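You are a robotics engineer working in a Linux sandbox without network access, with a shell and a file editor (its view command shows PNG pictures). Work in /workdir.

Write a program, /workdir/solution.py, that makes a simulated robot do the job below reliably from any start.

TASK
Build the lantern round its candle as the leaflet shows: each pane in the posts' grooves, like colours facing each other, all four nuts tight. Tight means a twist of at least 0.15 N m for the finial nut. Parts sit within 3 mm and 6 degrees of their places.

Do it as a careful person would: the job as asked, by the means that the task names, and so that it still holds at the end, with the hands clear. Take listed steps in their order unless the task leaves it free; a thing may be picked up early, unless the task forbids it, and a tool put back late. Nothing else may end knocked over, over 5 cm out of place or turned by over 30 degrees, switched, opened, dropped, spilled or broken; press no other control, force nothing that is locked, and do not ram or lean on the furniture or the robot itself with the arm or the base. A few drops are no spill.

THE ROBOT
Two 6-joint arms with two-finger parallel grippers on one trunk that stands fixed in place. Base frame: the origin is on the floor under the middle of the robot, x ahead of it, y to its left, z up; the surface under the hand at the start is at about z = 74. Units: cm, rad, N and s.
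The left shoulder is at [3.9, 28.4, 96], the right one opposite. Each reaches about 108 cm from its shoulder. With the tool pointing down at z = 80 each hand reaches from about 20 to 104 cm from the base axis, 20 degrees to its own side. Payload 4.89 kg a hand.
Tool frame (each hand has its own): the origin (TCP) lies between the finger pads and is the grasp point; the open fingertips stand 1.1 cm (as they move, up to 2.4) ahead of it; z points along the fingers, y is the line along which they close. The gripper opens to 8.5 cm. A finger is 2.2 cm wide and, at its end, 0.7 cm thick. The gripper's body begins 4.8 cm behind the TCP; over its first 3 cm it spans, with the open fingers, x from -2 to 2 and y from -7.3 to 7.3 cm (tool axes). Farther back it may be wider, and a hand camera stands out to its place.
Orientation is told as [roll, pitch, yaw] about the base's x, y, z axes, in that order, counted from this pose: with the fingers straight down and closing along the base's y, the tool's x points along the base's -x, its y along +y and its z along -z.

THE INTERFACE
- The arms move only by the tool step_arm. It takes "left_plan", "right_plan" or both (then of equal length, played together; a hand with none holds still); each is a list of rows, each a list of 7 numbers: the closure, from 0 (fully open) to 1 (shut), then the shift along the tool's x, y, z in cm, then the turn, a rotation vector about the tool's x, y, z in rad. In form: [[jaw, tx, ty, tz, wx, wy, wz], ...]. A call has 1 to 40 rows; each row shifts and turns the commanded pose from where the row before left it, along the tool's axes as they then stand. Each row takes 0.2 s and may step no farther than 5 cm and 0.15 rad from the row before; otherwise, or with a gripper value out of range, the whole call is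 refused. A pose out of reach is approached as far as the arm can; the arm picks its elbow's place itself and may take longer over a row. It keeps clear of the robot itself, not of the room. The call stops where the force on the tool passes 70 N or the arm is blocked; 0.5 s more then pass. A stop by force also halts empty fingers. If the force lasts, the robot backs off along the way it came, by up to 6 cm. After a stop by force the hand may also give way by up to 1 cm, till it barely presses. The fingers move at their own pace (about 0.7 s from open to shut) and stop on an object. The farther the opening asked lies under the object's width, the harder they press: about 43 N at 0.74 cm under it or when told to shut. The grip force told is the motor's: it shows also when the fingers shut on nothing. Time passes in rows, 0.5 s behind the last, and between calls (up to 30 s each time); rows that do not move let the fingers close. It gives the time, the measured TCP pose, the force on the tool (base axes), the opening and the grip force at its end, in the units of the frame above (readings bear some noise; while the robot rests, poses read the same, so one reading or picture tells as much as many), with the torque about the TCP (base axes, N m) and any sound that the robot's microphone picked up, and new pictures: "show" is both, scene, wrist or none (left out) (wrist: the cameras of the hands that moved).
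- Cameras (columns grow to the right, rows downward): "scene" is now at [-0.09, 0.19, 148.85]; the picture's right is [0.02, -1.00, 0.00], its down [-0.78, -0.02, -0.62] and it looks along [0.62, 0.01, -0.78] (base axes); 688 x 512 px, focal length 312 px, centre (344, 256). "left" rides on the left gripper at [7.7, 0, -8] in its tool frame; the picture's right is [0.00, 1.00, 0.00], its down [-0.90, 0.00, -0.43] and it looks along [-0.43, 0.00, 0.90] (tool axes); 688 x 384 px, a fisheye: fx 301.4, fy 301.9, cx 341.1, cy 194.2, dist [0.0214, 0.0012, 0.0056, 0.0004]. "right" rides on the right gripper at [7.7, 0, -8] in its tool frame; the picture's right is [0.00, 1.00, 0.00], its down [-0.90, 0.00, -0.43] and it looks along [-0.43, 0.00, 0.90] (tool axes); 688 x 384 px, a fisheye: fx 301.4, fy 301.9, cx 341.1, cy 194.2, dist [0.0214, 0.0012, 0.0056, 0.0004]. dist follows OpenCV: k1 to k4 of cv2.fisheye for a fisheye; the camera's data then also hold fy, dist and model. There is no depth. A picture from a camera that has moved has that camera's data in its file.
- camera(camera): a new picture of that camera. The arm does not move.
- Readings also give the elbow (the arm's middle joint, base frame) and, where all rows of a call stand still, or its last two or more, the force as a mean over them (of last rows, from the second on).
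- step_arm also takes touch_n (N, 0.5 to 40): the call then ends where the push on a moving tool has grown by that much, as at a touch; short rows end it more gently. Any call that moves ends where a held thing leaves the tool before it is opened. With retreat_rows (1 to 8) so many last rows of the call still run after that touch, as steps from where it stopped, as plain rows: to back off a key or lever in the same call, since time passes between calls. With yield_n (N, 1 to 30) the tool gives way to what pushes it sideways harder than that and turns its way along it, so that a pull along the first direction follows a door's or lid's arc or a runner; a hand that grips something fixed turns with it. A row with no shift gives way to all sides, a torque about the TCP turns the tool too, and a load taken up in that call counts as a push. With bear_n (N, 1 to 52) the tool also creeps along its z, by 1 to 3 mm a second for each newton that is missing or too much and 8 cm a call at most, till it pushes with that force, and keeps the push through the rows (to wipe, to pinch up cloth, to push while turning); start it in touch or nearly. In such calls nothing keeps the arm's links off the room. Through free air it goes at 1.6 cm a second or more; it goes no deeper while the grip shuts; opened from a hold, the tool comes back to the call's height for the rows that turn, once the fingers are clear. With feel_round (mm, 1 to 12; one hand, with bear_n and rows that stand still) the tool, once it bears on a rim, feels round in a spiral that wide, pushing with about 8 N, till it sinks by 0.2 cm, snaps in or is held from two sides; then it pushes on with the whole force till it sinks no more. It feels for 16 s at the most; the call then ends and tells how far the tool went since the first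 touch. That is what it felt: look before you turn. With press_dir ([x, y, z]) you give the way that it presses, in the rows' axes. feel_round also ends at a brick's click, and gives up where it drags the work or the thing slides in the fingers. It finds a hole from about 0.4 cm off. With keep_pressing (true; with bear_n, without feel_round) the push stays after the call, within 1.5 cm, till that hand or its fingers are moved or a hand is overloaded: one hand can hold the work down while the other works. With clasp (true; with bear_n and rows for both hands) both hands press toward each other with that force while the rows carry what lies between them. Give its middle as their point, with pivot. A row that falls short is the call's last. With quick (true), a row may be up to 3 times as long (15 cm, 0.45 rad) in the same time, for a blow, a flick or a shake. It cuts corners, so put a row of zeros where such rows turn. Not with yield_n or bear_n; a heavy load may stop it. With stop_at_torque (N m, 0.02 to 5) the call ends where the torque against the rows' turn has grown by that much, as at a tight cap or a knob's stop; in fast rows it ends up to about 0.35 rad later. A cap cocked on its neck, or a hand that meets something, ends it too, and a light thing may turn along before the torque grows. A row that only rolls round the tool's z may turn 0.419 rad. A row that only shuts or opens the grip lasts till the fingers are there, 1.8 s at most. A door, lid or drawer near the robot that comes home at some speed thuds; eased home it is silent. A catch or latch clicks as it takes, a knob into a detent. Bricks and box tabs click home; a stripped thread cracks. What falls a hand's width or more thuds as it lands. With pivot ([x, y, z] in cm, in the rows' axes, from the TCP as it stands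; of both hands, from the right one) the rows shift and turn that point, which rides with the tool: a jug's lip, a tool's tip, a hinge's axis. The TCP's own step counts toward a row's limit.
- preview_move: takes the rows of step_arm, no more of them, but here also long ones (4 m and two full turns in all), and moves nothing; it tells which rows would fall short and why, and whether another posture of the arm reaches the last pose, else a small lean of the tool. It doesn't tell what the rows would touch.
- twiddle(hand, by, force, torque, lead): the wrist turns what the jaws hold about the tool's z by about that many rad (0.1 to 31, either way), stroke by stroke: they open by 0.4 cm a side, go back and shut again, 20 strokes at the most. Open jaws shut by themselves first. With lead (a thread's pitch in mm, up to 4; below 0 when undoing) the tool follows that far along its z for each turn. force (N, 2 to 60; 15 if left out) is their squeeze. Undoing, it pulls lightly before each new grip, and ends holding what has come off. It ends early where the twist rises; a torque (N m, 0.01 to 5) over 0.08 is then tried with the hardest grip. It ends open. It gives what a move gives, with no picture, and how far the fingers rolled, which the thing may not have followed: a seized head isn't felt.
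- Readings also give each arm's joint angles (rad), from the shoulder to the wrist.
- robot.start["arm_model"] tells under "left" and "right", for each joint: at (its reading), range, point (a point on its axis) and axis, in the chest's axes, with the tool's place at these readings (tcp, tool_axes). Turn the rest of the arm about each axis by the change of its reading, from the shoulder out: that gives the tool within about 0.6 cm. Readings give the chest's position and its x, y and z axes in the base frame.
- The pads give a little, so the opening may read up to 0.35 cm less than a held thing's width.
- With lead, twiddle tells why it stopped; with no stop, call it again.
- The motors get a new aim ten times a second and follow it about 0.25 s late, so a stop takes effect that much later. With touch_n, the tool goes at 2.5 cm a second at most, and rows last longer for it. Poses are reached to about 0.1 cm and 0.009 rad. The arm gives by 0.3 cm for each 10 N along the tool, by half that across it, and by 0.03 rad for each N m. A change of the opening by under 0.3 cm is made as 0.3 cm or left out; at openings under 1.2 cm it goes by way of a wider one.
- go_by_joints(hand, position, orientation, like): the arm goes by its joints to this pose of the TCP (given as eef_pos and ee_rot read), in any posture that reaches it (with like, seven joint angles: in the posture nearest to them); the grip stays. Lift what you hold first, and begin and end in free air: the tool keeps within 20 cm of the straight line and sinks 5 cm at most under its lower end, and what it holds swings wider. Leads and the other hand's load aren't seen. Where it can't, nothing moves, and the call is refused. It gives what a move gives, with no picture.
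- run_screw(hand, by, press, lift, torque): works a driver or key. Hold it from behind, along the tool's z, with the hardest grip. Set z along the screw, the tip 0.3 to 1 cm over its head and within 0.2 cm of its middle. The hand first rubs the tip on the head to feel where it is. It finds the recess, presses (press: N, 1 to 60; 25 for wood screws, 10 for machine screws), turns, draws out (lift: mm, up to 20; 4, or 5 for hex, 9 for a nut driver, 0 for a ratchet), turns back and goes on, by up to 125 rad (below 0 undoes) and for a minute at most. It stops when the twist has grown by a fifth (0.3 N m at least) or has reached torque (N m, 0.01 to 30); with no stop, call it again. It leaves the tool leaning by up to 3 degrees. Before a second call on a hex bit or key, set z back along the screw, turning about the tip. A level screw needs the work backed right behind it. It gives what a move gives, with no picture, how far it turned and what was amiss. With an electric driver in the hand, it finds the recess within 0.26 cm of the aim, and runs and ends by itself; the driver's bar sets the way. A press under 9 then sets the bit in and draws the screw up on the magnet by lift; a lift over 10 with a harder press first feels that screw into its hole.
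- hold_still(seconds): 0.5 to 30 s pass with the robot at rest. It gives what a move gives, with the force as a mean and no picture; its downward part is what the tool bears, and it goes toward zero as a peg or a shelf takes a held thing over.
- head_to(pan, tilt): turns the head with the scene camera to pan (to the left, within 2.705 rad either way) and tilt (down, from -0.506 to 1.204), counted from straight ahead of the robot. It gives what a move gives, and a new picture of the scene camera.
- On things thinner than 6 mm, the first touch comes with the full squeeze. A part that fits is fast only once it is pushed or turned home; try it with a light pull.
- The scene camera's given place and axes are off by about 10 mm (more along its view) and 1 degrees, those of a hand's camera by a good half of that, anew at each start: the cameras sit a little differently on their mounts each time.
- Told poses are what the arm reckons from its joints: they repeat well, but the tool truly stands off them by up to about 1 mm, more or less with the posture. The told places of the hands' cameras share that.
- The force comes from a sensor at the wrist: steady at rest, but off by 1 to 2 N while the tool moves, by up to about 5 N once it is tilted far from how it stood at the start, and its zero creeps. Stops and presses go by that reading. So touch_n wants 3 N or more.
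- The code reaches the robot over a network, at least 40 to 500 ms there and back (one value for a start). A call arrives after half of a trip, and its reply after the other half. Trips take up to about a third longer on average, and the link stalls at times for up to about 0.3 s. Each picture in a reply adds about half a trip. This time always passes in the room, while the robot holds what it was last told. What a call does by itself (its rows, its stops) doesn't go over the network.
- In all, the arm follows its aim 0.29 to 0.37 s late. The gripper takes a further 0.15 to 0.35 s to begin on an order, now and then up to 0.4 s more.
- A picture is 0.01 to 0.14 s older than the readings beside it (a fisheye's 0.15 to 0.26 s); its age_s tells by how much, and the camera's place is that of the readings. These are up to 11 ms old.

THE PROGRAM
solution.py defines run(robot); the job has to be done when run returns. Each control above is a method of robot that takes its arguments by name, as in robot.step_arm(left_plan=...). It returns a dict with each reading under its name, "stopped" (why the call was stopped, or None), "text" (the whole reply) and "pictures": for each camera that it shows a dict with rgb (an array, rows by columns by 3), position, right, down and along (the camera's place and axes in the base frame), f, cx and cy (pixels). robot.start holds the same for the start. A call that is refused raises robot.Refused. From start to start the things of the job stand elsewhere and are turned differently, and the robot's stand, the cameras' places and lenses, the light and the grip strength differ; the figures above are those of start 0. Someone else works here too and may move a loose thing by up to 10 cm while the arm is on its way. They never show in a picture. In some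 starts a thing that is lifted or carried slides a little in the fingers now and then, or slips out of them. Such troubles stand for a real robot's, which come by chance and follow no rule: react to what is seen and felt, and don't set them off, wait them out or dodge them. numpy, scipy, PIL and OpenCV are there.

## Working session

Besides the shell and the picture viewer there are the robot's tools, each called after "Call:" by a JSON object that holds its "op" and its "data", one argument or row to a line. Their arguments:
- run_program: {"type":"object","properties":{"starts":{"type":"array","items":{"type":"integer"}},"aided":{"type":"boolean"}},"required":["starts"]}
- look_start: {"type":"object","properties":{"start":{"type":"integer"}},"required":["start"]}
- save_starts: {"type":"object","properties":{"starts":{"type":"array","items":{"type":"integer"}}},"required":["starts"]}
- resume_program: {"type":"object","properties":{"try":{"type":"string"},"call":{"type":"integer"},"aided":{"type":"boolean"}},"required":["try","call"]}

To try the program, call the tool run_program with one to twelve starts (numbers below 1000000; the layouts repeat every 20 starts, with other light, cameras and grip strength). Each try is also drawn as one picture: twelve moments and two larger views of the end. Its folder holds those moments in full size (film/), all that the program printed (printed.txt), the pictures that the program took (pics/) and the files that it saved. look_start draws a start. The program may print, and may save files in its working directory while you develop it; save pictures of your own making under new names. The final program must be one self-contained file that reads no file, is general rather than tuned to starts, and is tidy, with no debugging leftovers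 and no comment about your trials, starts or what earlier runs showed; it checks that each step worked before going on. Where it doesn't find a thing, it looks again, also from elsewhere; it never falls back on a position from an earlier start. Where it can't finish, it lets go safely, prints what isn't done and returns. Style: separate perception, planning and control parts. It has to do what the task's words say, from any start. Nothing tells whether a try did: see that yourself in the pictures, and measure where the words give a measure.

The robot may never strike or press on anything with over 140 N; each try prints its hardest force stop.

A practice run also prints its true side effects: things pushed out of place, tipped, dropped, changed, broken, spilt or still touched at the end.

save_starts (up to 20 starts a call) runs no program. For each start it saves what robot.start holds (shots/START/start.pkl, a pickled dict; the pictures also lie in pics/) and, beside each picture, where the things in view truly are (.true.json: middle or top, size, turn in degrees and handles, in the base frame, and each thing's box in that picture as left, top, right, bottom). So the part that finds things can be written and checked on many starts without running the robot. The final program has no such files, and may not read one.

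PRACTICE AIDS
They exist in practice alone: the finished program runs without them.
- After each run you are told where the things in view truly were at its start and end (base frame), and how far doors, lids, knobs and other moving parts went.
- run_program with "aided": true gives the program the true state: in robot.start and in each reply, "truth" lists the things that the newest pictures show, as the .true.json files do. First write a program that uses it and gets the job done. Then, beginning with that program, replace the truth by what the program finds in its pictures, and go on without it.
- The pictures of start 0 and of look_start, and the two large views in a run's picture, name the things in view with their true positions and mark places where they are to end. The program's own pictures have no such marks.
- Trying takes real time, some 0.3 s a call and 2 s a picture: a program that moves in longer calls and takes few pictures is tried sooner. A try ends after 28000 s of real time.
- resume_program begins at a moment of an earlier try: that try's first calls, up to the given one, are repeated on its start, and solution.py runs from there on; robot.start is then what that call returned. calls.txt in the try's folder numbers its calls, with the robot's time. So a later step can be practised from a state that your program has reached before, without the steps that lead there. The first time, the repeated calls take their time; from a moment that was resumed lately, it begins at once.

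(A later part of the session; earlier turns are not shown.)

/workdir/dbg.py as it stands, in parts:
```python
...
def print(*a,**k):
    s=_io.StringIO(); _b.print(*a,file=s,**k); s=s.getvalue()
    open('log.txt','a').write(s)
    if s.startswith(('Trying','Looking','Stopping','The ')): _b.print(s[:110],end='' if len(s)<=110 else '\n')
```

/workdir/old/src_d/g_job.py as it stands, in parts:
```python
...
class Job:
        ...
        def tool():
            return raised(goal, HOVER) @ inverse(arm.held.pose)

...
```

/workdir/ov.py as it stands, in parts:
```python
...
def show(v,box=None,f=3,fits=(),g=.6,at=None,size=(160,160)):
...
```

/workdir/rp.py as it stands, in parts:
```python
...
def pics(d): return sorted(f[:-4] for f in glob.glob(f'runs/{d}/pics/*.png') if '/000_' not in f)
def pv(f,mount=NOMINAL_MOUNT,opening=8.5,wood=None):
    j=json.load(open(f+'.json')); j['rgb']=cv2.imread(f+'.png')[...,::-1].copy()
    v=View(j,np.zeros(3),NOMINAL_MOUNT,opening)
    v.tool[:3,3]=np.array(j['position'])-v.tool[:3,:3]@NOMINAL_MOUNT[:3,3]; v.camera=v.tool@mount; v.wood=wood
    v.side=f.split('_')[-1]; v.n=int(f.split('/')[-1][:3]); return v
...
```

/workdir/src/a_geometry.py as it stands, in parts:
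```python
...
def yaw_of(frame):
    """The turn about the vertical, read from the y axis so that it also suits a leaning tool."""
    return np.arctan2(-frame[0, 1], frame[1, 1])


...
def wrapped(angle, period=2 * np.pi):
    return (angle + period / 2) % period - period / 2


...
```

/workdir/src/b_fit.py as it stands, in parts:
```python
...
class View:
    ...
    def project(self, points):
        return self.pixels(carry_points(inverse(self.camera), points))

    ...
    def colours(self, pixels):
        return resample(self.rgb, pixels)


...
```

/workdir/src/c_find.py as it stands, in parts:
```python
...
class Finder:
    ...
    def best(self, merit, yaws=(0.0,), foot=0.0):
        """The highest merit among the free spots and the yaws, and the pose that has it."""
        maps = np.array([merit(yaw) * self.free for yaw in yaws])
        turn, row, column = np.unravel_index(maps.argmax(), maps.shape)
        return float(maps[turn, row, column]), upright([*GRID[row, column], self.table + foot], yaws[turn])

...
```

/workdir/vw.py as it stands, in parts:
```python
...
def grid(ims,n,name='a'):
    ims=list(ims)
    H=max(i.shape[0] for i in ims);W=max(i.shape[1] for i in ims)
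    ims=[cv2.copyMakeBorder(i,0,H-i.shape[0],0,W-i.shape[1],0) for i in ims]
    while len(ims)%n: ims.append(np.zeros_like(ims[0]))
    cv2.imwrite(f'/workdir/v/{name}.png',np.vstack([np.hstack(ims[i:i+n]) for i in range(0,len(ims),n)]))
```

Call:
{"op": "run_program", "data": {
  "starts": [103,104,105,106,107,108,109,110]
}}

```text
start 103: the program ran to its end; ended at 1561 s after 681 calls; force stops 0; side effects: none; picture: runs/044_start103/film.png
truly, at the start (base frame, cm): lantern candle middle [56.4, -2.1, 76.9], turned 109.0 degrees; grooved post middle [72.4, 22.3, 80.9], turned -61.0 degrees; grooved post middle [75.6, 16.5, 80.9], turned -61.0 degrees; grooved post middle [78.1, 25.5, 80.9], turned -61.0 degrees; grooved post middle [81.4, 19.8, 80.9], turned -61.0 degrees; amber pane middle [83.6, -14.8, 80.2], turned 4.0 degrees; violet pane middle [84.4, -26.7, 80.2], turned 4.0 degrees; amber pane middle [83.9, -18.7, 80.2], turned 4.0 degrees; violet pane middle [84.1, -22.7, 80.2], turned 4.0 degrees; lantern roof middle [54.0, 12.1, 76.1], turned 97.0 degrees; finial nut middle [63.3, -11.4, 75.1], turned 150.0 degrees; finial nut middle [71.0, -15.7, 75.1], turned 100.0 degrees; finial nut middle [66.0, -24.1, 75.1], turned 55.0 degrees; finial nut middle [56.9, -23.5, 75.1], turned -170.0 degrees; peg board middle [76.9, 21.0, 75.5], turned -61.0 degrees; lantern base middle [76.0, -2.5, 80.7], turned -90.0 degrees
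truly, at the end (base frame, cm): grooved post middle [81.2, -7.7, 80.7], turned 90.0 degrees; grooved post middle [70.8, -7.8, 80.7], turned 0.0 degrees; grooved post middle [70.8, 2.6, 80.7], turned -90.0 degrees; amber pane middle [70.9, -2.6, 80.6], turned 90.0 degrees; violet pane middle [76.0, -7.8, 80.6], turned 0.0 degrees; lantern roof middle [76.0, -2.5, 88.3], turned 90.0 degrees; finial nut middle [70.8, 2.6, 87.6], turned -155.0 degrees; finial nut middle [81.2, 2.7, 87.6], turned 170.0 degrees; finial nut middle [70.8, -7.8, 87.6], turned 165.0 degrees; finial nut middle [81.2, -7.7, 87.6], turned -83.0 degrees
The lantern is built, and its four nuts are tight.

start 104: the program ran to its end; ended at 1373 s after 603 calls; force stops 0; side effects: none; picture: runs/044_start104/film.png
truly, at the start (base frame, cm): lantern candle middle [55.6, -33.1, 76.9], turned -29.0 degrees; grooved post middle [67.4, 20.9, 80.9], turned -94.0 degrees; grooved post middle [66.9, 14.3, 80.9], turned -94.0 degrees; grooved post middle [73.9, 20.4, 80.9], turned -94.0 degrees; grooved post middle [73.5, 13.8, 80.9], turned -94.0 degrees; amber pane middle [75.8, -9.6, 80.2], turned 6.0 degrees; violet pane middle [77.0, -21.5, 80.2], turned 6.0 degrees; amber pane middle [76.2, -13.6, 80.2], turned 6.0 degrees; violet pane middle [76.6, -17.5, 80.2], turned 6.0 degrees; lantern roof middle [48.8, 20.9, 76.1], turned -4.0 degrees; finial nut middle [66.6, -12.1, 75.1], turned -30.0 degrees; finial nut middle [54.1, -12.7, 75.1], turned -108.0 degrees; finial nut middle [69.0, -32.4, 75.1], turned -145.0 degrees; finial nut middle [47.8, -13.1, 75.1], turned -46.0 degrees; peg board middle [70.4, 17.3, 75.5], turned -94.0 degrees; lantern base middle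 [66.0, 2.5, 80.7], turned -90.0 degrees
truly, at the end (base frame, cm): grooved post middle [60.7, -2.8, 80.7], turned 0.0 degrees; grooved post middle [71.2, -2.8, 80.7], turned 90.0 degrees; grooved post middle [60.8, 7.6, 80.7], turned -90.0 degrees; amber pane middle [60.8, 2.4, 80.6], turned 90.0 degrees; violet pane middle [65.9, -2.8, 80.6], turned 0.0 degrees; lantern roof middle [65.9, 2.5, 88.3], turned 0.0 degrees; finial nut middle [60.8, -2.7, 87.6], turned -15.0 degrees; finial nut middle [60.8, 7.7, 87.6], turned 59.0 degrees; finial nut middle [71.2, 7.6, 87.6], turned -4.0 degrees; finial nut middle [71.2, -2.8, 87.6], turned -14.0 degrees
The lantern is built, and its four nuts are tight.

start 105: the program ran to its end; ended at 1430 s after 691 calls; force stops 0; side effects: none; picture: runs/044_start105/film.png
truly, at the start (base frame, cm): lantern candle middle [60.3, -8.4, 76.9], turned 133.0 degrees; grooved post middle [81.6, 25.6, 80.9], turned -77.0 degrees; grooved post middle [83.0, 19.2, 80.9], turned -77.0 degrees; grooved post middle [88.0, 27.1, 80.9], turned -77.0 degrees; grooved post middle [89.5, 20.7, 80.9], turned -77.0 degrees; amber pane middle [77.5, -18.8, 80.2], turned 29.0 degrees; violet pane middle [83.2, -29.3, 80.2], turned 29.0 degrees; amber pane middle [79.4, -22.3, 80.2], turned 29.0 degrees; violet pane middle [81.3, -25.8, 80.2], turned 29.0 degrees; lantern roof middle [57.1, 20.1, 76.1], turned 68.0 degrees; finial nut middle [71.8, 14.3, 75.1], turned 36.0 degrees; finial nut middle [51.6, -5.4, 75.1], turned -148.0 degrees; finial nut middle [89.0, -4.6, 75.1], turned 45.0 degrees; finial nut middle [66.6, -34.6, 75.1], turned -114.0 degrees; pane rack middle [80.3, -24.0, 75.7], turned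 -61.0 degrees; peg board middle [85.5, 23.2, 75.5], turned -77.0 degrees
truly, at the end (base frame, cm): grooved post middle [81.3, -7.7, 80.7], turned 91.0 degrees; grooved post middle [70.9, -7.8, 80.7], turned -2.0 degrees; grooved post middle [70.7, 2.7, 80.7], turned -90.0 degrees; grooved post middle [81.3, 2.8, 80.7], turned -180.0 degrees; amber pane middle [70.9, -2.6, 80.6], turned 91.0 degrees; violet pane middle [75.9, 2.7, 80.6], turned 1.0 degrees; violet pane middle [76.2, -7.7, 80.6], turned 1.0 degrees; lantern roof middle [76.0, -2.5, 88.3], turned 90.0 degrees; finial nut middle [70.8, -7.7, 87.6], turned 126.0 degrees; finial nut middle [81.2, -7.7, 87.6], turned -55.0 degrees; finial nut middle [81.2, 2.7, 87.6], turned -49.0 degrees; finial nut middle [70.8, 2.7, 87.6], turned 22.0 degrees
Looking again: the nut isn't where it was seen.
The lantern is built, and its four nuts are tight.

start 106: the program ran to its end; ended at 1621 s after 688 calls; force stops 0; side effects: none; picture: runs/044_start106/film.png
truly, at the start (base frame, cm): lantern candle middle [58.6, -24.5, 76.9], turned 6.0 degrees; grooved post middle [63.1, 26.4, 80.9], turned -86.0 degrees; grooved post middle [63.5, 19.8, 80.9], turned -86.0 degrees; grooved post middle [69.7, 26.9, 80.9], turned -86.0 degrees; grooved post middle [70.1, 20.3, 80.9], turned -86.0 degrees; amber pane middle [71.7, -15.5, 80.2], turned 26.0 degrees; violet pane middle [76.9, -26.3, 80.2], turned 26.0 degrees; amber pane middle [73.4, -19.1, 80.2], turned 26.0 degrees; violet pane middle [75.1, -22.7, 80.2], turned 26.0 degrees; lantern roof middle [45.2, 5.6, 76.1], turned -57.0 degrees; finial nut middle [57.8, -12.6, 75.1], turned -169.0 degrees; finial nut middle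 [77.9, -2.5, 75.1], turned -19.0 degrees; finial nut middle [61.3, -30.1, 75.1], turned -8.0 degrees; finial nut middle [42.4, -24.0, 75.1], turned 103.0 degrees; peg board middle [66.6, 23.3, 75.5], turned -86.0 degrees; pane rack middle [74.3, -20.9, 75.7], turned -64.0 degrees
truly, at the end (base frame, cm): grooved post middle [71.2, -2.7, 80.7], turned 90.0 degrees; grooved post middle [60.8, -2.8, 80.7], turned 0.0 degrees; grooved post middle [60.8, 7.6, 80.7], turned -91.0 degrees; grooved post middle [71.2, 7.7, 80.7], turned -180.0 degrees; amber pane middle [60.7, 2.4, 80.6], turned 90.0 degrees; amber pane middle [71.2, 2.5, 80.6], turned 90.0 degrees; violet pane middle [66.0, -2.8, 80.6], turned 1.0 degrees; lantern roof middle [65.9, 2.4, 88.3], turned -90.0 degrees; finial nut middle [60.8, -2.8, 87.6], turned -149.0 degrees; finial nut middle [60.8, 7.6, 87.6], turned -89.0 degrees; finial nut middle [71.2, 7.7, 87.6], turned 133.0 degrees; finial nut middle [71.2, -2.7, 87.6], turned -156.0 degrees
Looking again: the nut isn't where it was seen.
The lantern is built, and its four nuts are tight.

start 107: the program ran to its end; ended at 1421 s after 620 calls; force stops 0; side effects: none; picture: runs/044_start107/film.png
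truly, at the start (base frame, cm): lantern candle middle [83.1, -27.1, 76.9], turned -35.0 degrees; grooved post middle [82.1, 40.6, 80.9], turned -96.0 degrees; grooved post middle [81.4, 34.0, 80.9], turned -96.0 degrees; grooved post middle [88.6, 40.0, 80.9], turned -96.0 degrees; grooved post middle [88.0, 33.4, 80.9], turned -96.0 degrees; amber pane middle [81.1, -0.5, 80.2], turned -5.0 degrees; violet pane middle [80.0, -12.4, 80.2], turned -5.0 degrees; amber pane middle [80.7, -4.5, 80.2], turned -5.0 degrees; violet pane middle [80.3, -8.5, 80.2], turned -5.0 degrees; lantern roof middle [60.2, 35.1, 76.1], turned -37.0 degrees; finial nut middle [71.4, -14.2, 75.1], turned 128.0 degrees; finial nut middle [59.6, -23.5, 75.1], turned -97.0 degrees; finial nut middle [65.9, -0.8, 75.1], turned -48.0 degrees; finial nut middle [61.8, -14.9, 75.1], turned -92.0 degrees; pane rack middle [80.5, -6.5, 75.7], turned -95.0 degrees
truly, at the end (base frame, cm): grooved post middle [70.8, 7.4, 80.7], turned 0.0 degrees; grooved post middle [81.2, 7.3, 80.7], turned 90.0 degrees; grooved post middle [81.3, 17.7, 80.7], turned -180.0 degrees; grooved post middle [70.8, 17.7, 80.7], turned -90.0 degrees; amber pane middle [81.2, 12.6, 80.6], turned -91.0 degrees; amber pane middle [70.8, 12.6, 80.6], turned -90.0 degrees; violet pane middle [76.0, 7.4, 80.6], turned 0.0 degrees; lantern roof middle [75.9, 12.5, 88.3], turned 0.0 degrees; finial nut middle [81.2, 17.7, 87.6], turned -140.0 degrees; finial nut middle [81.2, 7.3, 87.6], turned 0.0 degrees; finial nut middle [70.8, 7.3, 87.6], turned 82.0 degrees; finial nut middle [70.8, 17.7, 87.6], turned -56.0 degrees
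The lantern is built, and its four nuts are tight.

start 108: the program ran to its end; ended at 1497 s after 660 calls; force stops 0; side effects: none; picture: runs/044_start108/film.png
truly, at the start (base frame, cm): lantern candle middle [52.4, 20.4, 76.9], turned 44.0 degrees; grooved post middle [68.7, 35.7, 80.9], turned -81.0 degrees; grooved post middle [69.8, 29.2, 80.9], turned -81.0 degrees; grooved post middle [75.2, 36.8, 80.9], turned -81.0 degrees; grooved post middle [76.3, 30.3, 80.9], turned -81.0 degrees; amber pane middle [77.8, -7.0, 80.2], turned -35.0 degrees; violet pane middle [71.0, -16.9, 80.2], turned -35.0 degrees; amber pane middle [75.5, -10.3, 80.2], turned -35.0 degrees; violet pane middle [73.3, -13.6, 80.2], turned -35.0 degrees; lantern roof middle [44.8, 33.1, 76.1], turned -167.0 degrees; finial nut middle [44.7, 10.2, 75.1], turned 26.0 degrees; finial nut middle [57.1, -8.7, 75.1], turned -92.0 degrees; finial nut middle [48.3, -3.2, 75.1], turned -85.0 degrees; finial nut middle [47.5, -17.8, 75.1], turned 165.0 degrees; peg board middle [72.5, 33.0, 75.5], turned -81.0 degrees; pane rack middle [74.4, -12.0, 75.7], turned -125.0 degrees
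truly, at the end (base frame, cm): grooved post middle [71.2, 2.3, 80.7], turned 90.0 degrees; grooved post middle [60.7, 2.3, 80.7], turned 0.0 degrees; grooved post middle [60.8, 12.7, 80.7], turned -90.0 degrees; grooved post middle [71.1, 12.7, 80.7], turned -180.0 degrees; amber pane middle [71.2, 7.6, 80.6], turned -90.0 degrees; violet pane middle [66.0, 2.3, 80.6], turned -1.0 degrees; amber pane middle [60.9, 7.5, 80.6], turned -91.0 degrees; lantern roof middle [65.9, 7.5, 88.3], turned -180.0 degrees; finial nut middle [71.2, 2.3, 87.6], turned 111.0 degrees; finial nut middle [71.2, 12.7, 87.6], turned 38.0 degrees; finial nut middle [60.8, 2.3, 87.6], turned 1.0 degrees; finial nut middle [60.8, 12.7, 87.6], turned -123.0 degrees; peg board middle [72.5, 33.0, 75.5], turned -81.0 degrees
The lantern is built, and its four nuts are tight.

start 109: the program ran to its end; ended at 1473 s after 729 calls; force stops 0; side effects: none; picture: runs/044_start109/film.png
truly, at the start (base frame, cm): lantern candle middle [45.1, -14.7, 76.9], turned 44.0 degrees; grooved post middle [66.2, 20.8, 80.9], turned -81.0 degrees; grooved post middle [67.2, 14.3, 80.9], turned -81.0 degrees; grooved post middle [72.7, 21.9, 80.9], turned -81.0 degrees; grooved post middle [73.7, 15.4, 80.9], turned -81.0 degrees; amber pane middle [73.5, -8.7, 80.2], turned -6.0 degrees; violet pane middle [72.2, -20.6, 80.2], turned -6.0 degrees; amber pane middle [73.0, -12.7, 80.2], turned -6.0 degrees; violet pane middle [72.6, -16.7, 80.2], turned -6.0 degrees; lantern roof middle [54.6, 20.4, 76.1], turned 92.0 degrees; finial nut middle [85.1, 2.2, 75.1], turned -162.0 degrees; finial nut middle [62.2, -17.5, 75.1], turned -54.0 degrees; finial nut middle [60.6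, -8.6, 75.1], turned -66.0 degrees; finial nut middle [73.9, -31.9, 75.1], turned -115.0 degrees; pane rack middle [72.8, -14.7, 75.7], turned -96.0 degrees; peg board middle [70.0, 18.1, 75.5], turned -81.0 degrees
truly, at the end (base frame, cm): grooved post middle [76.0, -2.8, 80.7], turned 89.0 degrees; grooved post middle [65.6, -2.6, 80.7], turned -1.0 degrees; grooved post middle [65.8, 7.7, 80.7], turned -90.0 degrees; grooved post middle [76.2, 7.7, 80.7], turned 179.0 degrees; amber pane middle [76.1, 2.4, 80.6], turned -91.0 degrees; violet pane middle [70.9, -2.8, 80.6], turned -1.0 degrees; amber pane middle [65.7, 2.5, 80.6], turned -91.0 degrees; lantern roof middle [70.9, 2.5, 88.3], turned 89.0 degrees; finial nut middle [76.2, 7.6, 87.6], turned 150.0 degrees; finial nut middle [65.8, 7.7, 87.6], turned 100.0 degrees; finial nut middle [76.1, -2.8, 87.6], turned 71.0 degrees; finial nut middle [65.7, -2.7, 87.6], turned 33.0 degrees
Looking again: the candle isn't where it was seen.
The lantern is built, and its four nuts are tight.

start 110: the program ran to its end; ended at 1490 s after 688 calls; force stops 0; side effects: none; picture: runs/044_start110/film.png
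truly, at the start (base frame, cm): lantern candle middle [55.5, -22.5, 76.9], turned 149.0 degrees; grooved post middle [70.0, 16.0, 80.9], turned -82.0 degrees; grooved post middle [70.9, 9.4, 80.9], turned -82.0 degrees; grooved post middle [76.5, 16.9, 80.9], turned -82.0 degrees; grooved post middle [77.5, 10.4, 80.9], turned -82.0 degrees; amber pane middle [70.9, -16.0, 80.2], turned -24.0 degrees; violet pane middle [66.0, -27.0, 80.2], turned -24.0 degrees; amber pane middle [69.3, -19.7, 80.2], turned -24.0 degrees; violet pane middle [67.6, -23.3, 80.2], turned -24.0 degrees; lantern roof middle [57.9, 17.2, 76.1], turned -95.0 degrees; finial nut middle [79.6, -19.2, 75.1], turned 22.0 degrees; finial nut middle [70.4, -38.0, 75.1], turned 163.0 degrees; finial nut middle [52.5, -0.4, 75.1], turned 13.0 degrees; finial nut middle [64.7, -34.2, 75.1], turned 140.0 degrees; peg board middle [73.7, 13.2, 75.5], turned -82.0 degrees; pane rack middle [68.4, -21.5, 75.7], turned -114.0 degrees
truly, at the end (base frame, cm): grooved post middle [71.1, -7.8, 80.7], turned 90.0 degrees; grooved post middle [60.7, -7.8, 80.7], turned 0.0 degrees; grooved post middle [60.7, 2.7, 80.7], turned -90.0 degrees; violet pane middle [66.0, -7.7, 80.6], turned 0.0 degrees; amber pane middle [60.7, -2.6, 80.6], turned -90.0 degrees; lantern roof middle [65.9, -2.5, 88.3], turned -90.0 degrees; finial nut middle [71.1, 2.7, 87.6], turned 149.0 degrees; finial nut middle [60.7, -7.7, 87.6], turned -175.0 degrees; finial nut middle [71.1, -7.7, 87.6], turned 155.0 degrees; finial nut middle [60.7, 2.7, 87.6], turned -158.0 degrees
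Looking again: the roof isn't where it was seen.
Looking again: the nut left the right hand.
The lantern is built, and its four nuts are tight.
```

```bash
cd /workdir && cat > inner.py <<'E'
from rp import *
run=sys.argv[1]
C={3:(76,-2.5),4:(66,2.5),5:(76,-2.5),6:(66,2.5),7:(76,12.5),8:(66,7.5),9:(71,2.5),10:(66,-2.5),11:(66,-2.5),12:(66,-2.5),13:(81,-7.5),14:(66,-2.5),15:(71,7.5),16:(71,2.5),17:(71,7.5),18:(76,7.5),19:(71,7.5),0:(66,-2.5),1:(76,-2.5),2:(71,12.5)}
ims=[]
for d in sorted(glob.glob(f'runs/{run}_start*')):
    s=int(d.split('start')[1]); c=np.array([*C[s%20],80.7]); best=None
    for f in pics(d[5:])[24:]:
        if not f.endswith('right'): continue
        v=pv(f,opening=3)
        if np.hypot(*(v.tool[:2,3]-c[:2]))>1.5 or v.tool[2,3]<90: continue
        col=v.colours(v.project(c+np.array([[.9,0,0],[-.9,0,0],[0,.9,0],[0,-.9,0]])))
        if col[:,2].min()>105 and (col[:,2]/col[:,0]).min()>.7: best=(best[1] if best else None,v)
    v=best[0]
    a=show(v,at=c,size=(340,300),f=1,g=.7); cv2.putText(a,f'{s} #{v.n}',(5,20),0,.6,(0,0,255),2); ims.append(a)
grid(ims,4)
E
python3 inner.py 044
```

```text
Traceback (most recent call last):
  File "/workdir/inner.py", line 13, in <module>
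    v=best[0]
      ~~~~^^^
TypeError: 'NoneType' object is not subscriptable
```

View /workdir/v/a.png

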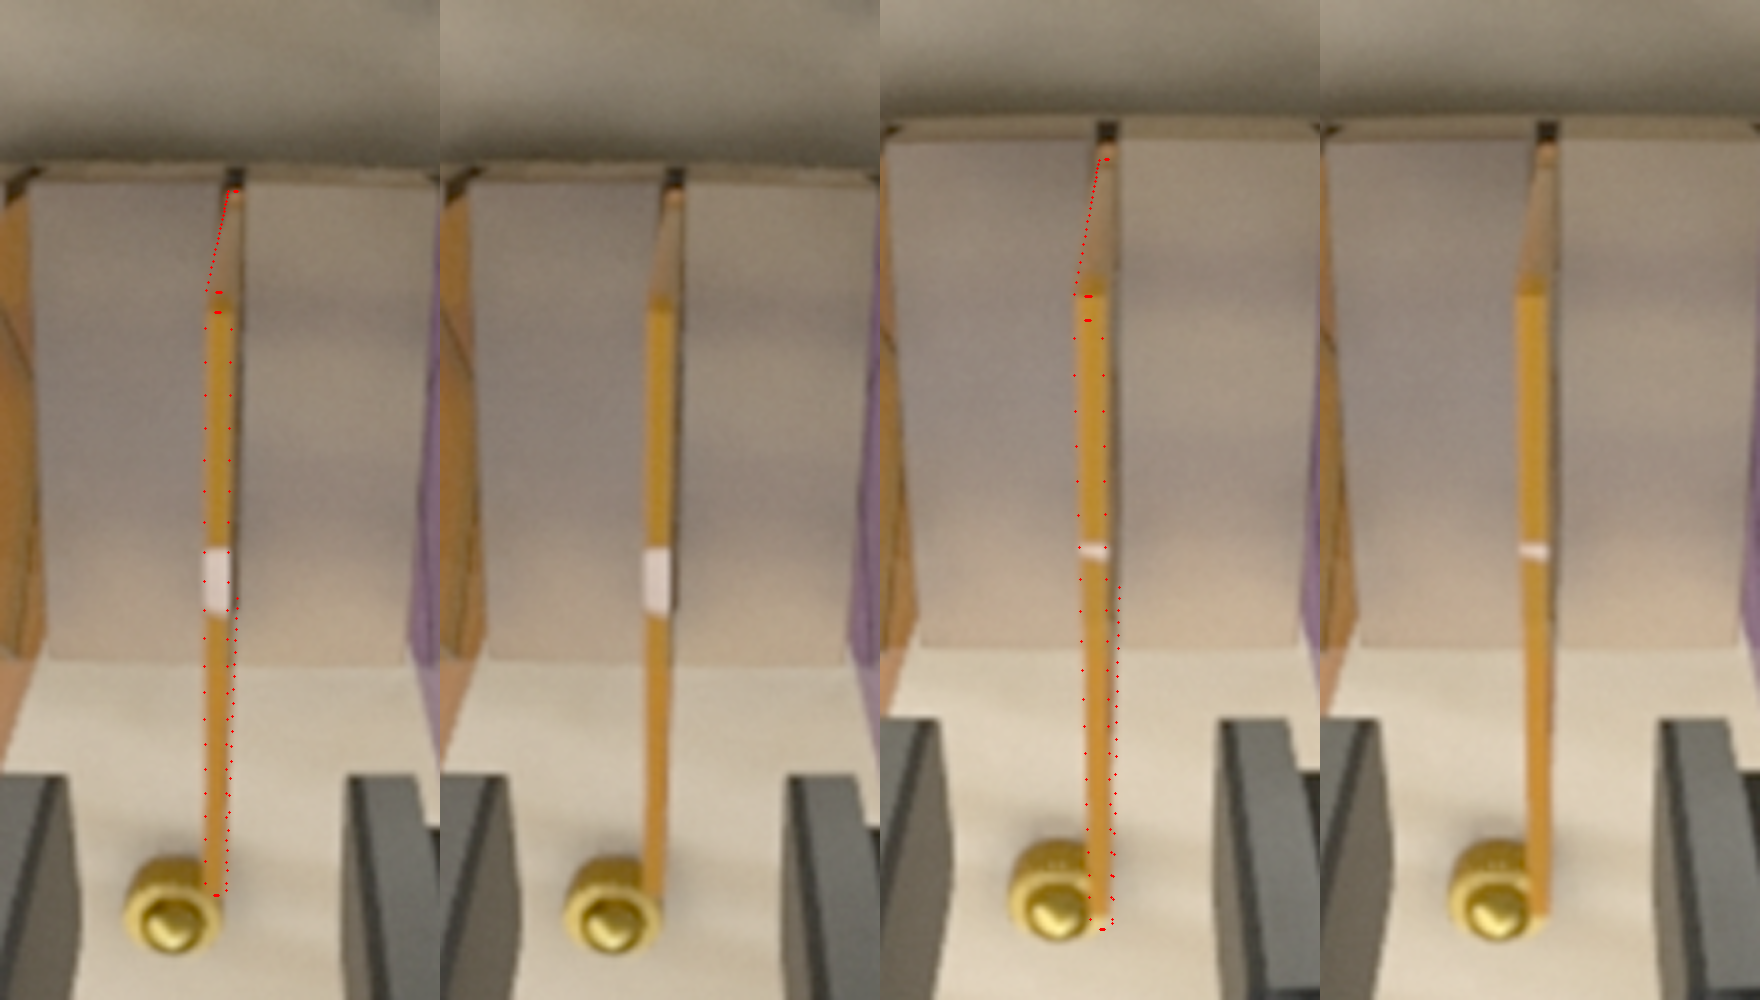

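```bash
cd /workdir && python3 - <<'E'
s=open('inner.py').read()
a=s.index("    for f in pics"); b=s.index("    a=show")
s=s[:a]+'''    F=pics(d[5:])[24:]; V=[pv(f,opening=3) for f in F]
    over=[v.side=='right' and np.hypot(*(v.tool[:2,3]-c[:2]))<2.5 and v.tool[2,3]>90 for v in V]
    k=max(i for i in range(1,len(V)-1) if all(over[i-1:i+2]) and abs(wrapped(yaw_of(V[i].tool)-yaw_of(V[i-1].tool)))>1.5 and abs(wrapped(yaw_of(V[i].tool)-yaw_of(V[i+1].tool)))>1.5 and V[i].tool[2,3]<94.5)
    v=V[k]; print(s,v.n,v.tool[:3,3])
'''+s[b:]
open('inner.py','w').write(s)
E
python3 inner.py 044
```

```text
103 369 [76.003 -2.37  92.317]
104 361 [66.051  2.435 92.36 ]
105 384 [75.992 -2.394 92.331]
106 400 [65.951  2.578 92.427]
107 360 [75.987 12.308 92.407]
108 381 [65.948  7.564 92.306]
109 440 [70.836  2.563 92.295]
110 356 [66.001 -2.501 92.159]
```

View /workdir/v/a.png

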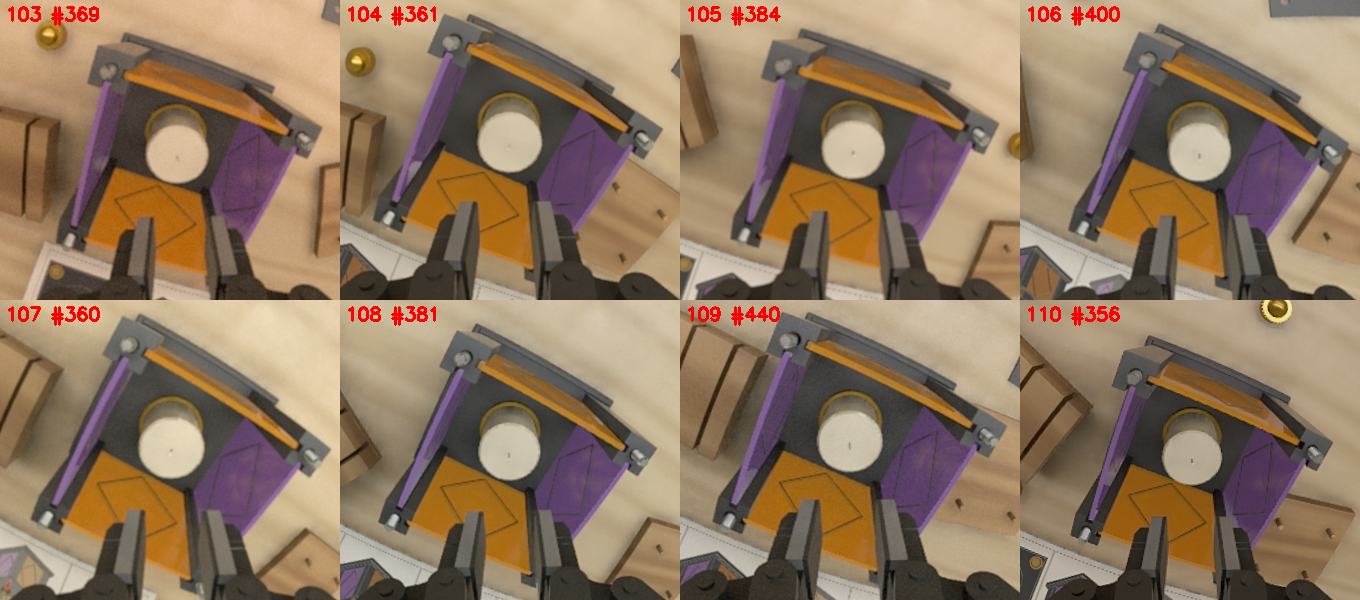

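Call:
{"op": "run_program", "data": {
  "starts": [111,112,113,114,115,116,117,118]
}}

```text
start 111: the program ran to its end; ended at 1462 s after 602 calls; force stops 0; side effects: none; picture: runs/045_start111/film.png
truly, at the start (base frame, cm): lantern candle middle [60.9, -32.4, 76.9], turned 112.0 degrees; grooved post middle [70.3, 22.1, 80.9], turned -105.0 degrees; grooved post middle [68.6, 15.7, 80.9], turned -105.0 degrees; grooved post middle [76.7, 20.4, 80.9], turned -105.0 degrees; grooved post middle [75.0, 14.0, 80.9], turned -105.0 degrees; amber pane middle [74.3, -16.2, 80.2], turned 6.0 degrees; violet pane middle [75.7, -28.2, 80.2], turned 6.0 degrees; amber pane middle [74.8, -20.2, 80.2], turned 6.0 degrees; violet pane middle [75.2, -24.2, 80.2], turned 6.0 degrees; lantern roof middle [45.6, 14.6, 76.1], turned 110.0 degrees; finial nut middle [62.4, -17.0, 75.1], turned 174.0 degrees; finial nut middle [85.6, -31.5, 75.1], turned 62.0 degrees; finial nut middle [79.0, -5.9, 75.1], turned 108.0 degrees; finial nut middle [52.1, -3.3, 75.1], turned 173.0 degrees; peg board middle [72.6, 18.1, 75.5], turned -105.0 degrees; pane rack middle [75.0, -22.2, 75.7], turned -84.0 degrees
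truly, at the end (base frame, cm): grooved post middle [60.7, -7.7, 80.7], turned 0.0 degrees; grooved post middle [71.2, -7.7, 80.7], turned 90.0 degrees; grooved post middle [60.8, 2.7, 80.7], turned -90.0 degrees; amber pane middle [60.7, -2.4, 80.6], turned 90.0 degrees; violet pane middle [66.0, -7.7, 80.6], turned -1.0 degrees; lantern roof middle [66.0, -2.5, 88.3], turned 89.0 degrees; finial nut middle [60.8, 2.7, 87.6], turned -133.0 degrees; finial nut middle [71.2, 2.7, 87.6], turned 161.0 degrees; finial nut middle [60.8, -7.7, 87.6], turned 27.0 degrees; finial nut middle [71.2, -7.7, 87.6], turned -58.0 degrees
The lantern is built, and its four nuts are tight.

start 112: the program ran to its end; ended at 1471 s after 698 calls; force stops 0; side effects: none; picture: runs/045_start112/film.png
truly, at the start (base frame, cm): lantern candle middle [59.4, -15.5, 76.9], turned -15.0 degrees; grooved post middle [65.3, 19.3, 80.9], turned -81.0 degrees; grooved post middle [66.3, 12.8, 80.9], turned -81.0 degrees; grooved post middle [71.8, 20.3, 80.9], turned -81.0 degrees; grooved post middle [72.9, 13.8, 80.9], turned -81.0 degrees; amber pane middle [75.4, -21.6, 80.2], turned -5.0 degrees; violet pane middle [74.3, -33.5, 80.2], turned -5.0 degrees; amber pane middle [75.0, -25.6, 80.2], turned -5.0 degrees; violet pane middle [74.6, -29.5, 80.2], turned -5.0 degrees; lantern roof middle [39.7, 13.6, 76.1], turned 131.0 degrees; finial nut middle [53.4, -5.5, 75.1], turned 75.0 degrees; finial nut middle [54.9, -24.4, 75.1], turned 132.0 degrees; finial nut middle [76.4, -5.3, 75.1], turned 99.0 degrees; finial nut middle [75.6, -38.8, 75.1], turned 88.0 degrees; pane rack middle [74.8, -27.5, 75.7], turned -95.0 degrees; peg board middle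 [69.1, 16.6, 75.5], turned -81.0 degrees
truly, at the end (base frame, cm): grooved post middle [71.1, -7.7, 80.7], turned 90.0 degrees; grooved post middle [60.8, -7.7, 80.7], turned 0.0 degrees; grooved post middle [60.7, 2.7, 80.7], turned -91.0 degrees; grooved post middle [71.2, 2.7, 80.7], turned 180.0 degrees; violet pane middle [66.0, -7.7, 80.6], turned 0.0 degrees; amber pane middle [60.7, -2.5, 80.6], turned -89.0 degrees; violet pane middle [65.9, 2.6, 80.6], turned 0.0 degrees; lantern roof middle [66.0, -2.5, 88.3], turned 90.0 degrees; finial nut middle [71.2, -7.7, 87.6], turned -163.0 degrees; finial nut middle [60.8, -7.7, 87.6], turned -154.0 degrees; finial nut middle [60.8, 2.7, 87.6], turned 121.0 degrees; finial nut middle [71.2, 2.7, 87.6], turned 136.0 degrees
Looking again: the nut isn't where it was seen.
The lantern is built, and its four nuts are tight.

start 113: the program ran to its end; ended at 1790 s after 804 calls; force stops 0; side effects: none; picture: runs/045_start113/film.png
truly, at the start (base frame, cm): lantern candle middle [93.0, -30.5, 76.9], turned -36.0 degrees; grooved post middle [84.4, 19.1, 80.9], turned -93.0 degrees; grooved post middle [84.0, 12.5, 80.9], turned -93.0 degrees; grooved post middle [91.0, 18.8, 80.9], turned -93.0 degrees; grooved post middle [90.6, 12.2, 80.9], turned -93.0 degrees; amber pane middle [80.8, -24.0, 80.2], turned -26.0 degrees; violet pane middle [75.6, -34.8, 80.2], turned -26.0 degrees; amber pane middle [79.1, -27.6, 80.2], turned -26.0 degrees; violet pane middle [77.3, -31.2, 80.2], turned -26.0 degrees; lantern roof middle [63.4, 18.4, 76.1], turned -70.0 degrees; finial nut middle [66.5, -2.5, 75.1], turned -25.0 degrees; finial nut middle [101.5, -41.0, 75.1], turned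 -133.0 degrees; finial nut middle [61.2, -23.1, 75.1], turned 98.0 degrees; finial nut middle [93.0, -13.8, 75.1], turned -3.0 degrees; pane rack middle [78.2, -29.4, 75.7], turned -116.0 degrees
truly, at the end (base frame, cm): grooved post middle [75.7, -12.8, 80.7], turned 0.0 degrees; grooved post middle [75.8, -2.3, 80.7], turned -91.0 degrees; grooved post middle [86.3, -2.4, 80.7], turned 180.0 degrees; amber pane middle [86.2, -7.6, 80.6], turned -91.0 degrees; violet pane middle [80.9, -12.8, 80.6], turned -1.0 degrees; amber pane middle [75.8, -7.6, 80.6], turned -91.0 degrees; violet pane middle [81.0, -2.4, 80.6], turned -1.0 degrees; lantern roof middle [81.0, -7.6, 88.3], turned -91.0 degrees; finial nut middle [86.2, -2.4, 87.6], turned 108.0 degrees; finial nut middle [86.2, -12.8, 87.6], turned -7.0 degrees; finial nut middle [75.8, -12.7, 87.6], turned 154.0 degrees; finial nut middle [75.8, -2.3, 87.6], turned -171.0 degrees
Looking again: the violet pane left the right hand.
The lantern is built, and its four nuts are tight.

start 114: the program ran to its end; ended at 1688 s after 711 calls; force stops 0; side effects: none; picture: runs/045_start114/film.png
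truly, at the start (base frame, cm): lantern candle middle [47.6, -39.6, 76.9], turned 84.0 degrees; grooved post middle [73.2, 20.3, 80.9], turned -118.0 degrees; grooved post middle [70.1, 14.5, 80.9], turned -118.0 degrees; grooved post middle [79.0, 17.2, 80.9], turned -118.0 degrees; grooved post middle [75.9, 11.4, 80.9], turned -118.0 degrees; amber pane middle [67.6, -24.1, 80.2], turned -15.0 degrees; violet pane middle [64.5, -35.6, 80.2], turned -15.0 degrees; amber pane middle [66.6, -27.9, 80.2], turned -15.0 degrees; violet pane middle [65.5, -31.8, 80.2], turned -15.0 degrees; lantern roof middle [53.2, 23.4, 76.1], turned -157.0 degrees; finial nut middle [52.0, -12.6, 75.1], turned -14.0 degrees; finial nut middle [72.4, -13.7, 75.1], turned -118.0 degrees; finial nut middle [60.4, 10.8, 75.1], turned -155.0 degrees; finial nut middle [47.8, -5.3, 75.1], turned 57.0 degrees; pane rack middle [66.1, -29.8, 75.7], turned -105.0 degrees; peg board middle [74.5, 15.8, 75.5], turned -118.0 degrees
truly, at the end (base frame, cm): grooved post middle [60.8, -7.7, 80.7], turned 0.0 degrees; grooved post middle [71.2, -7.8, 80.7], turned 89.0 degrees; grooved post middle [71.3, 2.7, 80.7], turned 180.0 degrees; grooved post middle [60.9, 2.6, 80.7], turned -90.0 degrees; amber pane middle [71.2, -2.6, 80.6], turned -90.0 degrees; violet pane middle [66.0, -7.7, 80.6], turned -1.0 degrees; amber pane middle [60.9, -2.5, 80.6], turned -90.0 degrees; lantern roof middle [66.0, -2.6, 88.3], turned 180.0 degrees; finial nut middle [60.8, 2.7, 87.6], turned 26.0 degrees; finial nut middle [60.8, -7.7, 87.6], turned 26.0 degrees; finial nut middle [71.2, 2.7, 87.6], turned -20.0 degrees; finial nut middle [71.2, -7.7, 87.6], turned 94.0 degrees; pane rack middle [66.1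, -29.8, 75.7], turned -105.0 degrees
Looking again: the candle left the right hand.
The lantern is built, and its four nuts are tight.

start 115: the program ran to its end; ended at 1325 s after 619 calls; force stops 0; side effects: none; picture: runs/045_start115/film.png
truly, at the start (base frame, cm): lantern candle middle [83.8, 5.2, 76.9], turned 24.0 degrees; grooved post middle [77.1, 31.3, 80.9], turned -99.0 degrees; grooved post middle [76.1, 24.7, 80.9], turned -99.0 degrees; grooved post middle [83.6, 30.2, 80.9], turned -99.0 degrees; grooved post middle [82.6, 23.7, 80.9], turned -99.0 degrees; amber pane middle [66.4, -9.7, 80.2], turned 2.0 degrees; violet pane middle [66.9, -21.7, 80.2], turned 2.0 degrees; amber pane middle [66.6, -13.7, 80.2], turned 2.0 degrees; violet pane middle [66.7, -17.7, 80.2], turned 2.0 degrees; lantern roof middle [57.2, 28.8, 76.1], turned 109.0 degrees; finial nut middle [95.4, -22.8, 75.1], turned -3.0 degrees; finial nut middle [43.7, -6.6, 75.1], turned 121.0 degrees; finial nut middle [78.9, -26.0, 75.1], turned 42.0 degrees; finial nut middle [85.0, -4.7, 75.1], turned -6.0 degrees; pane rack middle [66.7, -15.7, 75.7], turned -88.0 degrees; lantern base middle [71.0, 7.5, 80.7], turned -90.0 degrees
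truly, at the end (base frame, cm): grooved post middle [65.7, 2.3, 80.7], turned 0.0 degrees; grooved post middle [76.1, 2.2, 80.7], turned 89.0 degrees; grooved post middle [65.8, 12.7, 80.7], turned -90.0 degrees; amber pane middle [65.8, 7.6, 80.6], turned 89.0 degrees; violet pane middle [70.9, 2.3, 80.6], turned -1.0 degrees; lantern roof middle [70.9, 7.5, 88.3], turned 90.0 degrees; finial nut middle [76.2, 12.6, 87.6], turned 95.0 degrees; finial nut middle [76.2, 2.2, 87.6], turned 158.0 degrees; finial nut middle [65.8, 12.7, 87.6], turned 70.0 degrees; finial nut middle [65.8, 2.3, 87.6], turned 138.0 degrees
The lantern is built, and its four nuts are tight.

start 116: the program ran to its end; ended at 1388 s after 638 calls; force stops 0; side effects: none; picture: runs/045_start116/film.png
truly, at the start (base frame, cm): lantern candle middle [48.4, 7.3, 76.9], turned -147.0 degrees; grooved post middle [75.0, 24.6, 80.9], turned -56.0 degrees; grooved post middle [78.7, 19.1, 80.9], turned -56.0 degrees; grooved post middle [80.5, 28.2, 80.9], turned -56.0 degrees; grooved post middle [84.1, 22.7, 80.9], turned -56.0 degrees; amber pane middle [63.8, -11.8, 80.2], turned 36.0 degrees; violet pane middle [70.9, -21.5, 80.2], turned 36.0 degrees; amber pane middle [66.2, -15.0, 80.2], turned 36.0 degrees; violet pane middle [68.6, -18.3, 80.2], turned 36.0 degrees; lantern roof middle [57.6, 22.4, 76.1], turned -154.0 degrees; finial nut middle [56.3, 9.5, 75.1], turned -129.0 degrees; finial nut middle [59.3, -1.8, 75.1], turned 10.0 degrees; finial nut middle [53.4, -24.6, 75.1], turned -131.0 degrees; finial nut middle [54.5, -2.2, 75.1], turned 116.0 degrees; pane rack middle [67.4, -16.7, 75.7], turned -54.0 degrees; peg board middle [79.6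, 23.6, 75.5], turned -56.0 degrees
truly, at the end (base frame, cm): grooved post middle [76.2, -2.8, 80.7], turned 90.0 degrees; grooved post middle [65.8, -2.8, 80.7], turned 0.0 degrees; grooved post middle [65.8, 7.6, 80.7], turned -91.0 degrees; grooved post middle [76.2, 7.6, 80.7], turned 180.0 degrees; amber pane middle [65.7, 2.4, 80.6], turned 90.0 degrees; amber pane middle [76.2, 2.4, 80.6], turned 90.0 degrees; violet pane middle [71.1, -2.8, 80.6], turned 0.0 degrees; lantern roof middle [70.9, 2.4, 88.3], turned -180.0 degrees; finial nut middle [76.2, 7.6, 87.6], turned 22.0 degrees; finial nut middle [76.2, -2.8, 87.6], turned 83.0 degrees; finial nut middle [65.8, 7.7, 87.6], turned -47.0 degrees; finial nut middle [65.8, -2.7, 87.6], turned -102.0 degrees
The lantern is built, and its four nuts are tight.

start 117: the program ran to its end; ended at 1457 s after 659 calls; force stops 0; side effects: none; picture: runs/045_start117/film.png
truly, at the start (base frame, cm): lantern candle middle [70.7, -10.7, 76.9], turned 5.0 degrees; grooved post middle [72.1, 30.8, 80.9], turned -58.0 degrees; grooved post middle [75.5, 25.2, 80.9], turned -58.0 degrees; grooved post middle [77.7, 34.3, 80.9], turned -58.0 degrees; grooved post middle [81.1, 28.7, 80.9], turned -58.0 degrees; amber pane middle [82.9, -4.1, 80.2], turned -8.0 degrees; violet pane middle [81.2, -16.0, 80.2], turned -8.0 degrees; amber pane middle [82.4, -8.1, 80.2], turned -8.0 degrees; violet pane middle [81.8, -12.0, 80.2], turned -8.0 degrees; lantern roof middle [48.9, 17.3, 76.1], turned -110.0 degrees; finial nut middle [85.4, 10.4, 75.1], turned 73.0 degrees; finial nut middle [44.1, -20.7, 75.1], turned -52.0 degrees; finial nut middle [50.7, -16.7, 75.1], turned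 -117.0 degrees; finial nut middle [60.0, -11.5, 75.1], turned -44.0 degrees; peg board middle [76.6, 29.8, 75.5], turned -58.0 degrees; lantern base middle [71.0, 7.5, 80.7], turned -90.0 degrees
truly, at the end (base frame, cm): grooved post middle [76.2, 2.2, 80.7], turned 90.0 degrees; grooved post middle [65.8, 2.2, 80.7], turned 0.0 degrees; grooved post middle [65.8, 12.6, 80.7], turned -90.0 degrees; grooved post middle [76.3, 12.6, 80.7], turned 180.0 degrees; amber pane middle [76.2, 7.4, 80.6], turned -90.0 degrees; violet pane middle [71.1, 2.2, 80.6], turned 0.0 degrees; amber pane middle [65.8, 7.4, 80.6], turned -90.0 degrees; lantern roof middle [71.0, 7.4, 88.3], turned -90.0 degrees; finial nut middle [76.2, 12.6, 87.6], turned -8.0 degrees; finial nut middle [76.2, 2.2, 87.6], turned 27.0 degrees; finial nut middle [65.8, 12.6, 87.6], turned 1.0 degrees; finial nut middle [65.8, 2.2, 87.6], turned 98.0 degrees
The lantern is built, and its four nuts are tight.

start 118: the program ran to its end; ended at 1344 s after 585 calls; force stops 0; side effects: none; picture: runs/045_start118/film.png
truly, at the start (base frame, cm): lantern candle middle [88.3, 10.9, 76.9], turned 93.0 degrees; grooved post middle [75.4, 26.7, 80.9], turned -94.0 degrees; grooved post middle [74.9, 20.1, 80.9], turned -94.0 degrees; grooved post middle [82.0, 26.2, 80.9], turned -94.0 degrees; grooved post middle [81.5, 19.6, 80.9], turned -94.0 degrees; amber pane middle [77.3, -3.6, 80.2], turned -2.0 degrees; violet pane middle [77.0, -15.6, 80.2], turned -2.0 degrees; amber pane middle [77.2, -7.6, 80.2], turned -2.0 degrees; violet pane middle [77.1, -11.6, 80.2], turned -2.0 degrees; lantern roof middle [62.5, 34.8, 76.1], turned -100.0 degrees; finial nut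 middle [57.5, 3.3, 75.1], turned -155.0 degrees; finial nut middle [63.9, -3.0, 75.1], turned 166.0 degrees; finial nut middle [73.5, -29.5, 75.1], turned -99.0 degrees; finial nut middle [56.7, -20.2, 75.1], turned 78.0 degrees; pane rack middle [77.1, -9.6, 75.7], turned -92.0 degrees; peg board middle [78.5, 23.1, 75.5], turned -94.0 degrees
truly, at the end (base frame, cm): grooved post middle [70.8, 2.2, 80.7], turned 0.0 degrees; grooved post middle [81.2, 2.3, 80.7], turned 91.0 degrees; grooved post middle [70.7, 12.6, 80.7], turned -90.0 degrees; violet pane middle [76.1, 2.3, 80.6], turned 1.0 degrees; amber pane middle [70.8, 7.4, 80.6], turned -89.0 degrees; lantern roof middle [76.0, 7.5, 88.3], turned -89.0 degrees; finial nut middle [70.7, 12.6, 87.6], turned -128.0 degrees; finial nut middle [81.1, 12.7, 87.6], turned -154.0 degrees; finial nut middle [70.8, 2.2, 87.6], turned 39.0 degrees; finial nut middle [81.2, 2.3, 87.6], turned 169.0 degrees
The lantern is built, and its four nuts are tight.
```

```bash
cd /workdir && python3 inner.py 045
```

```text
111 333 [65.877 -2.506 92.33 ]
112 373 [66.074 -2.618 92.29 ]
113 530 [80.992 -7.492 92.357]
114 448 [65.98 -2.52 92.47]
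115 355 [70.976  7.48  92.414]
116 353 [70.966  2.367 92.327]
117 349 [70.976  7.356 92.374]
118 340 [76.088  7.315 92.358]
```

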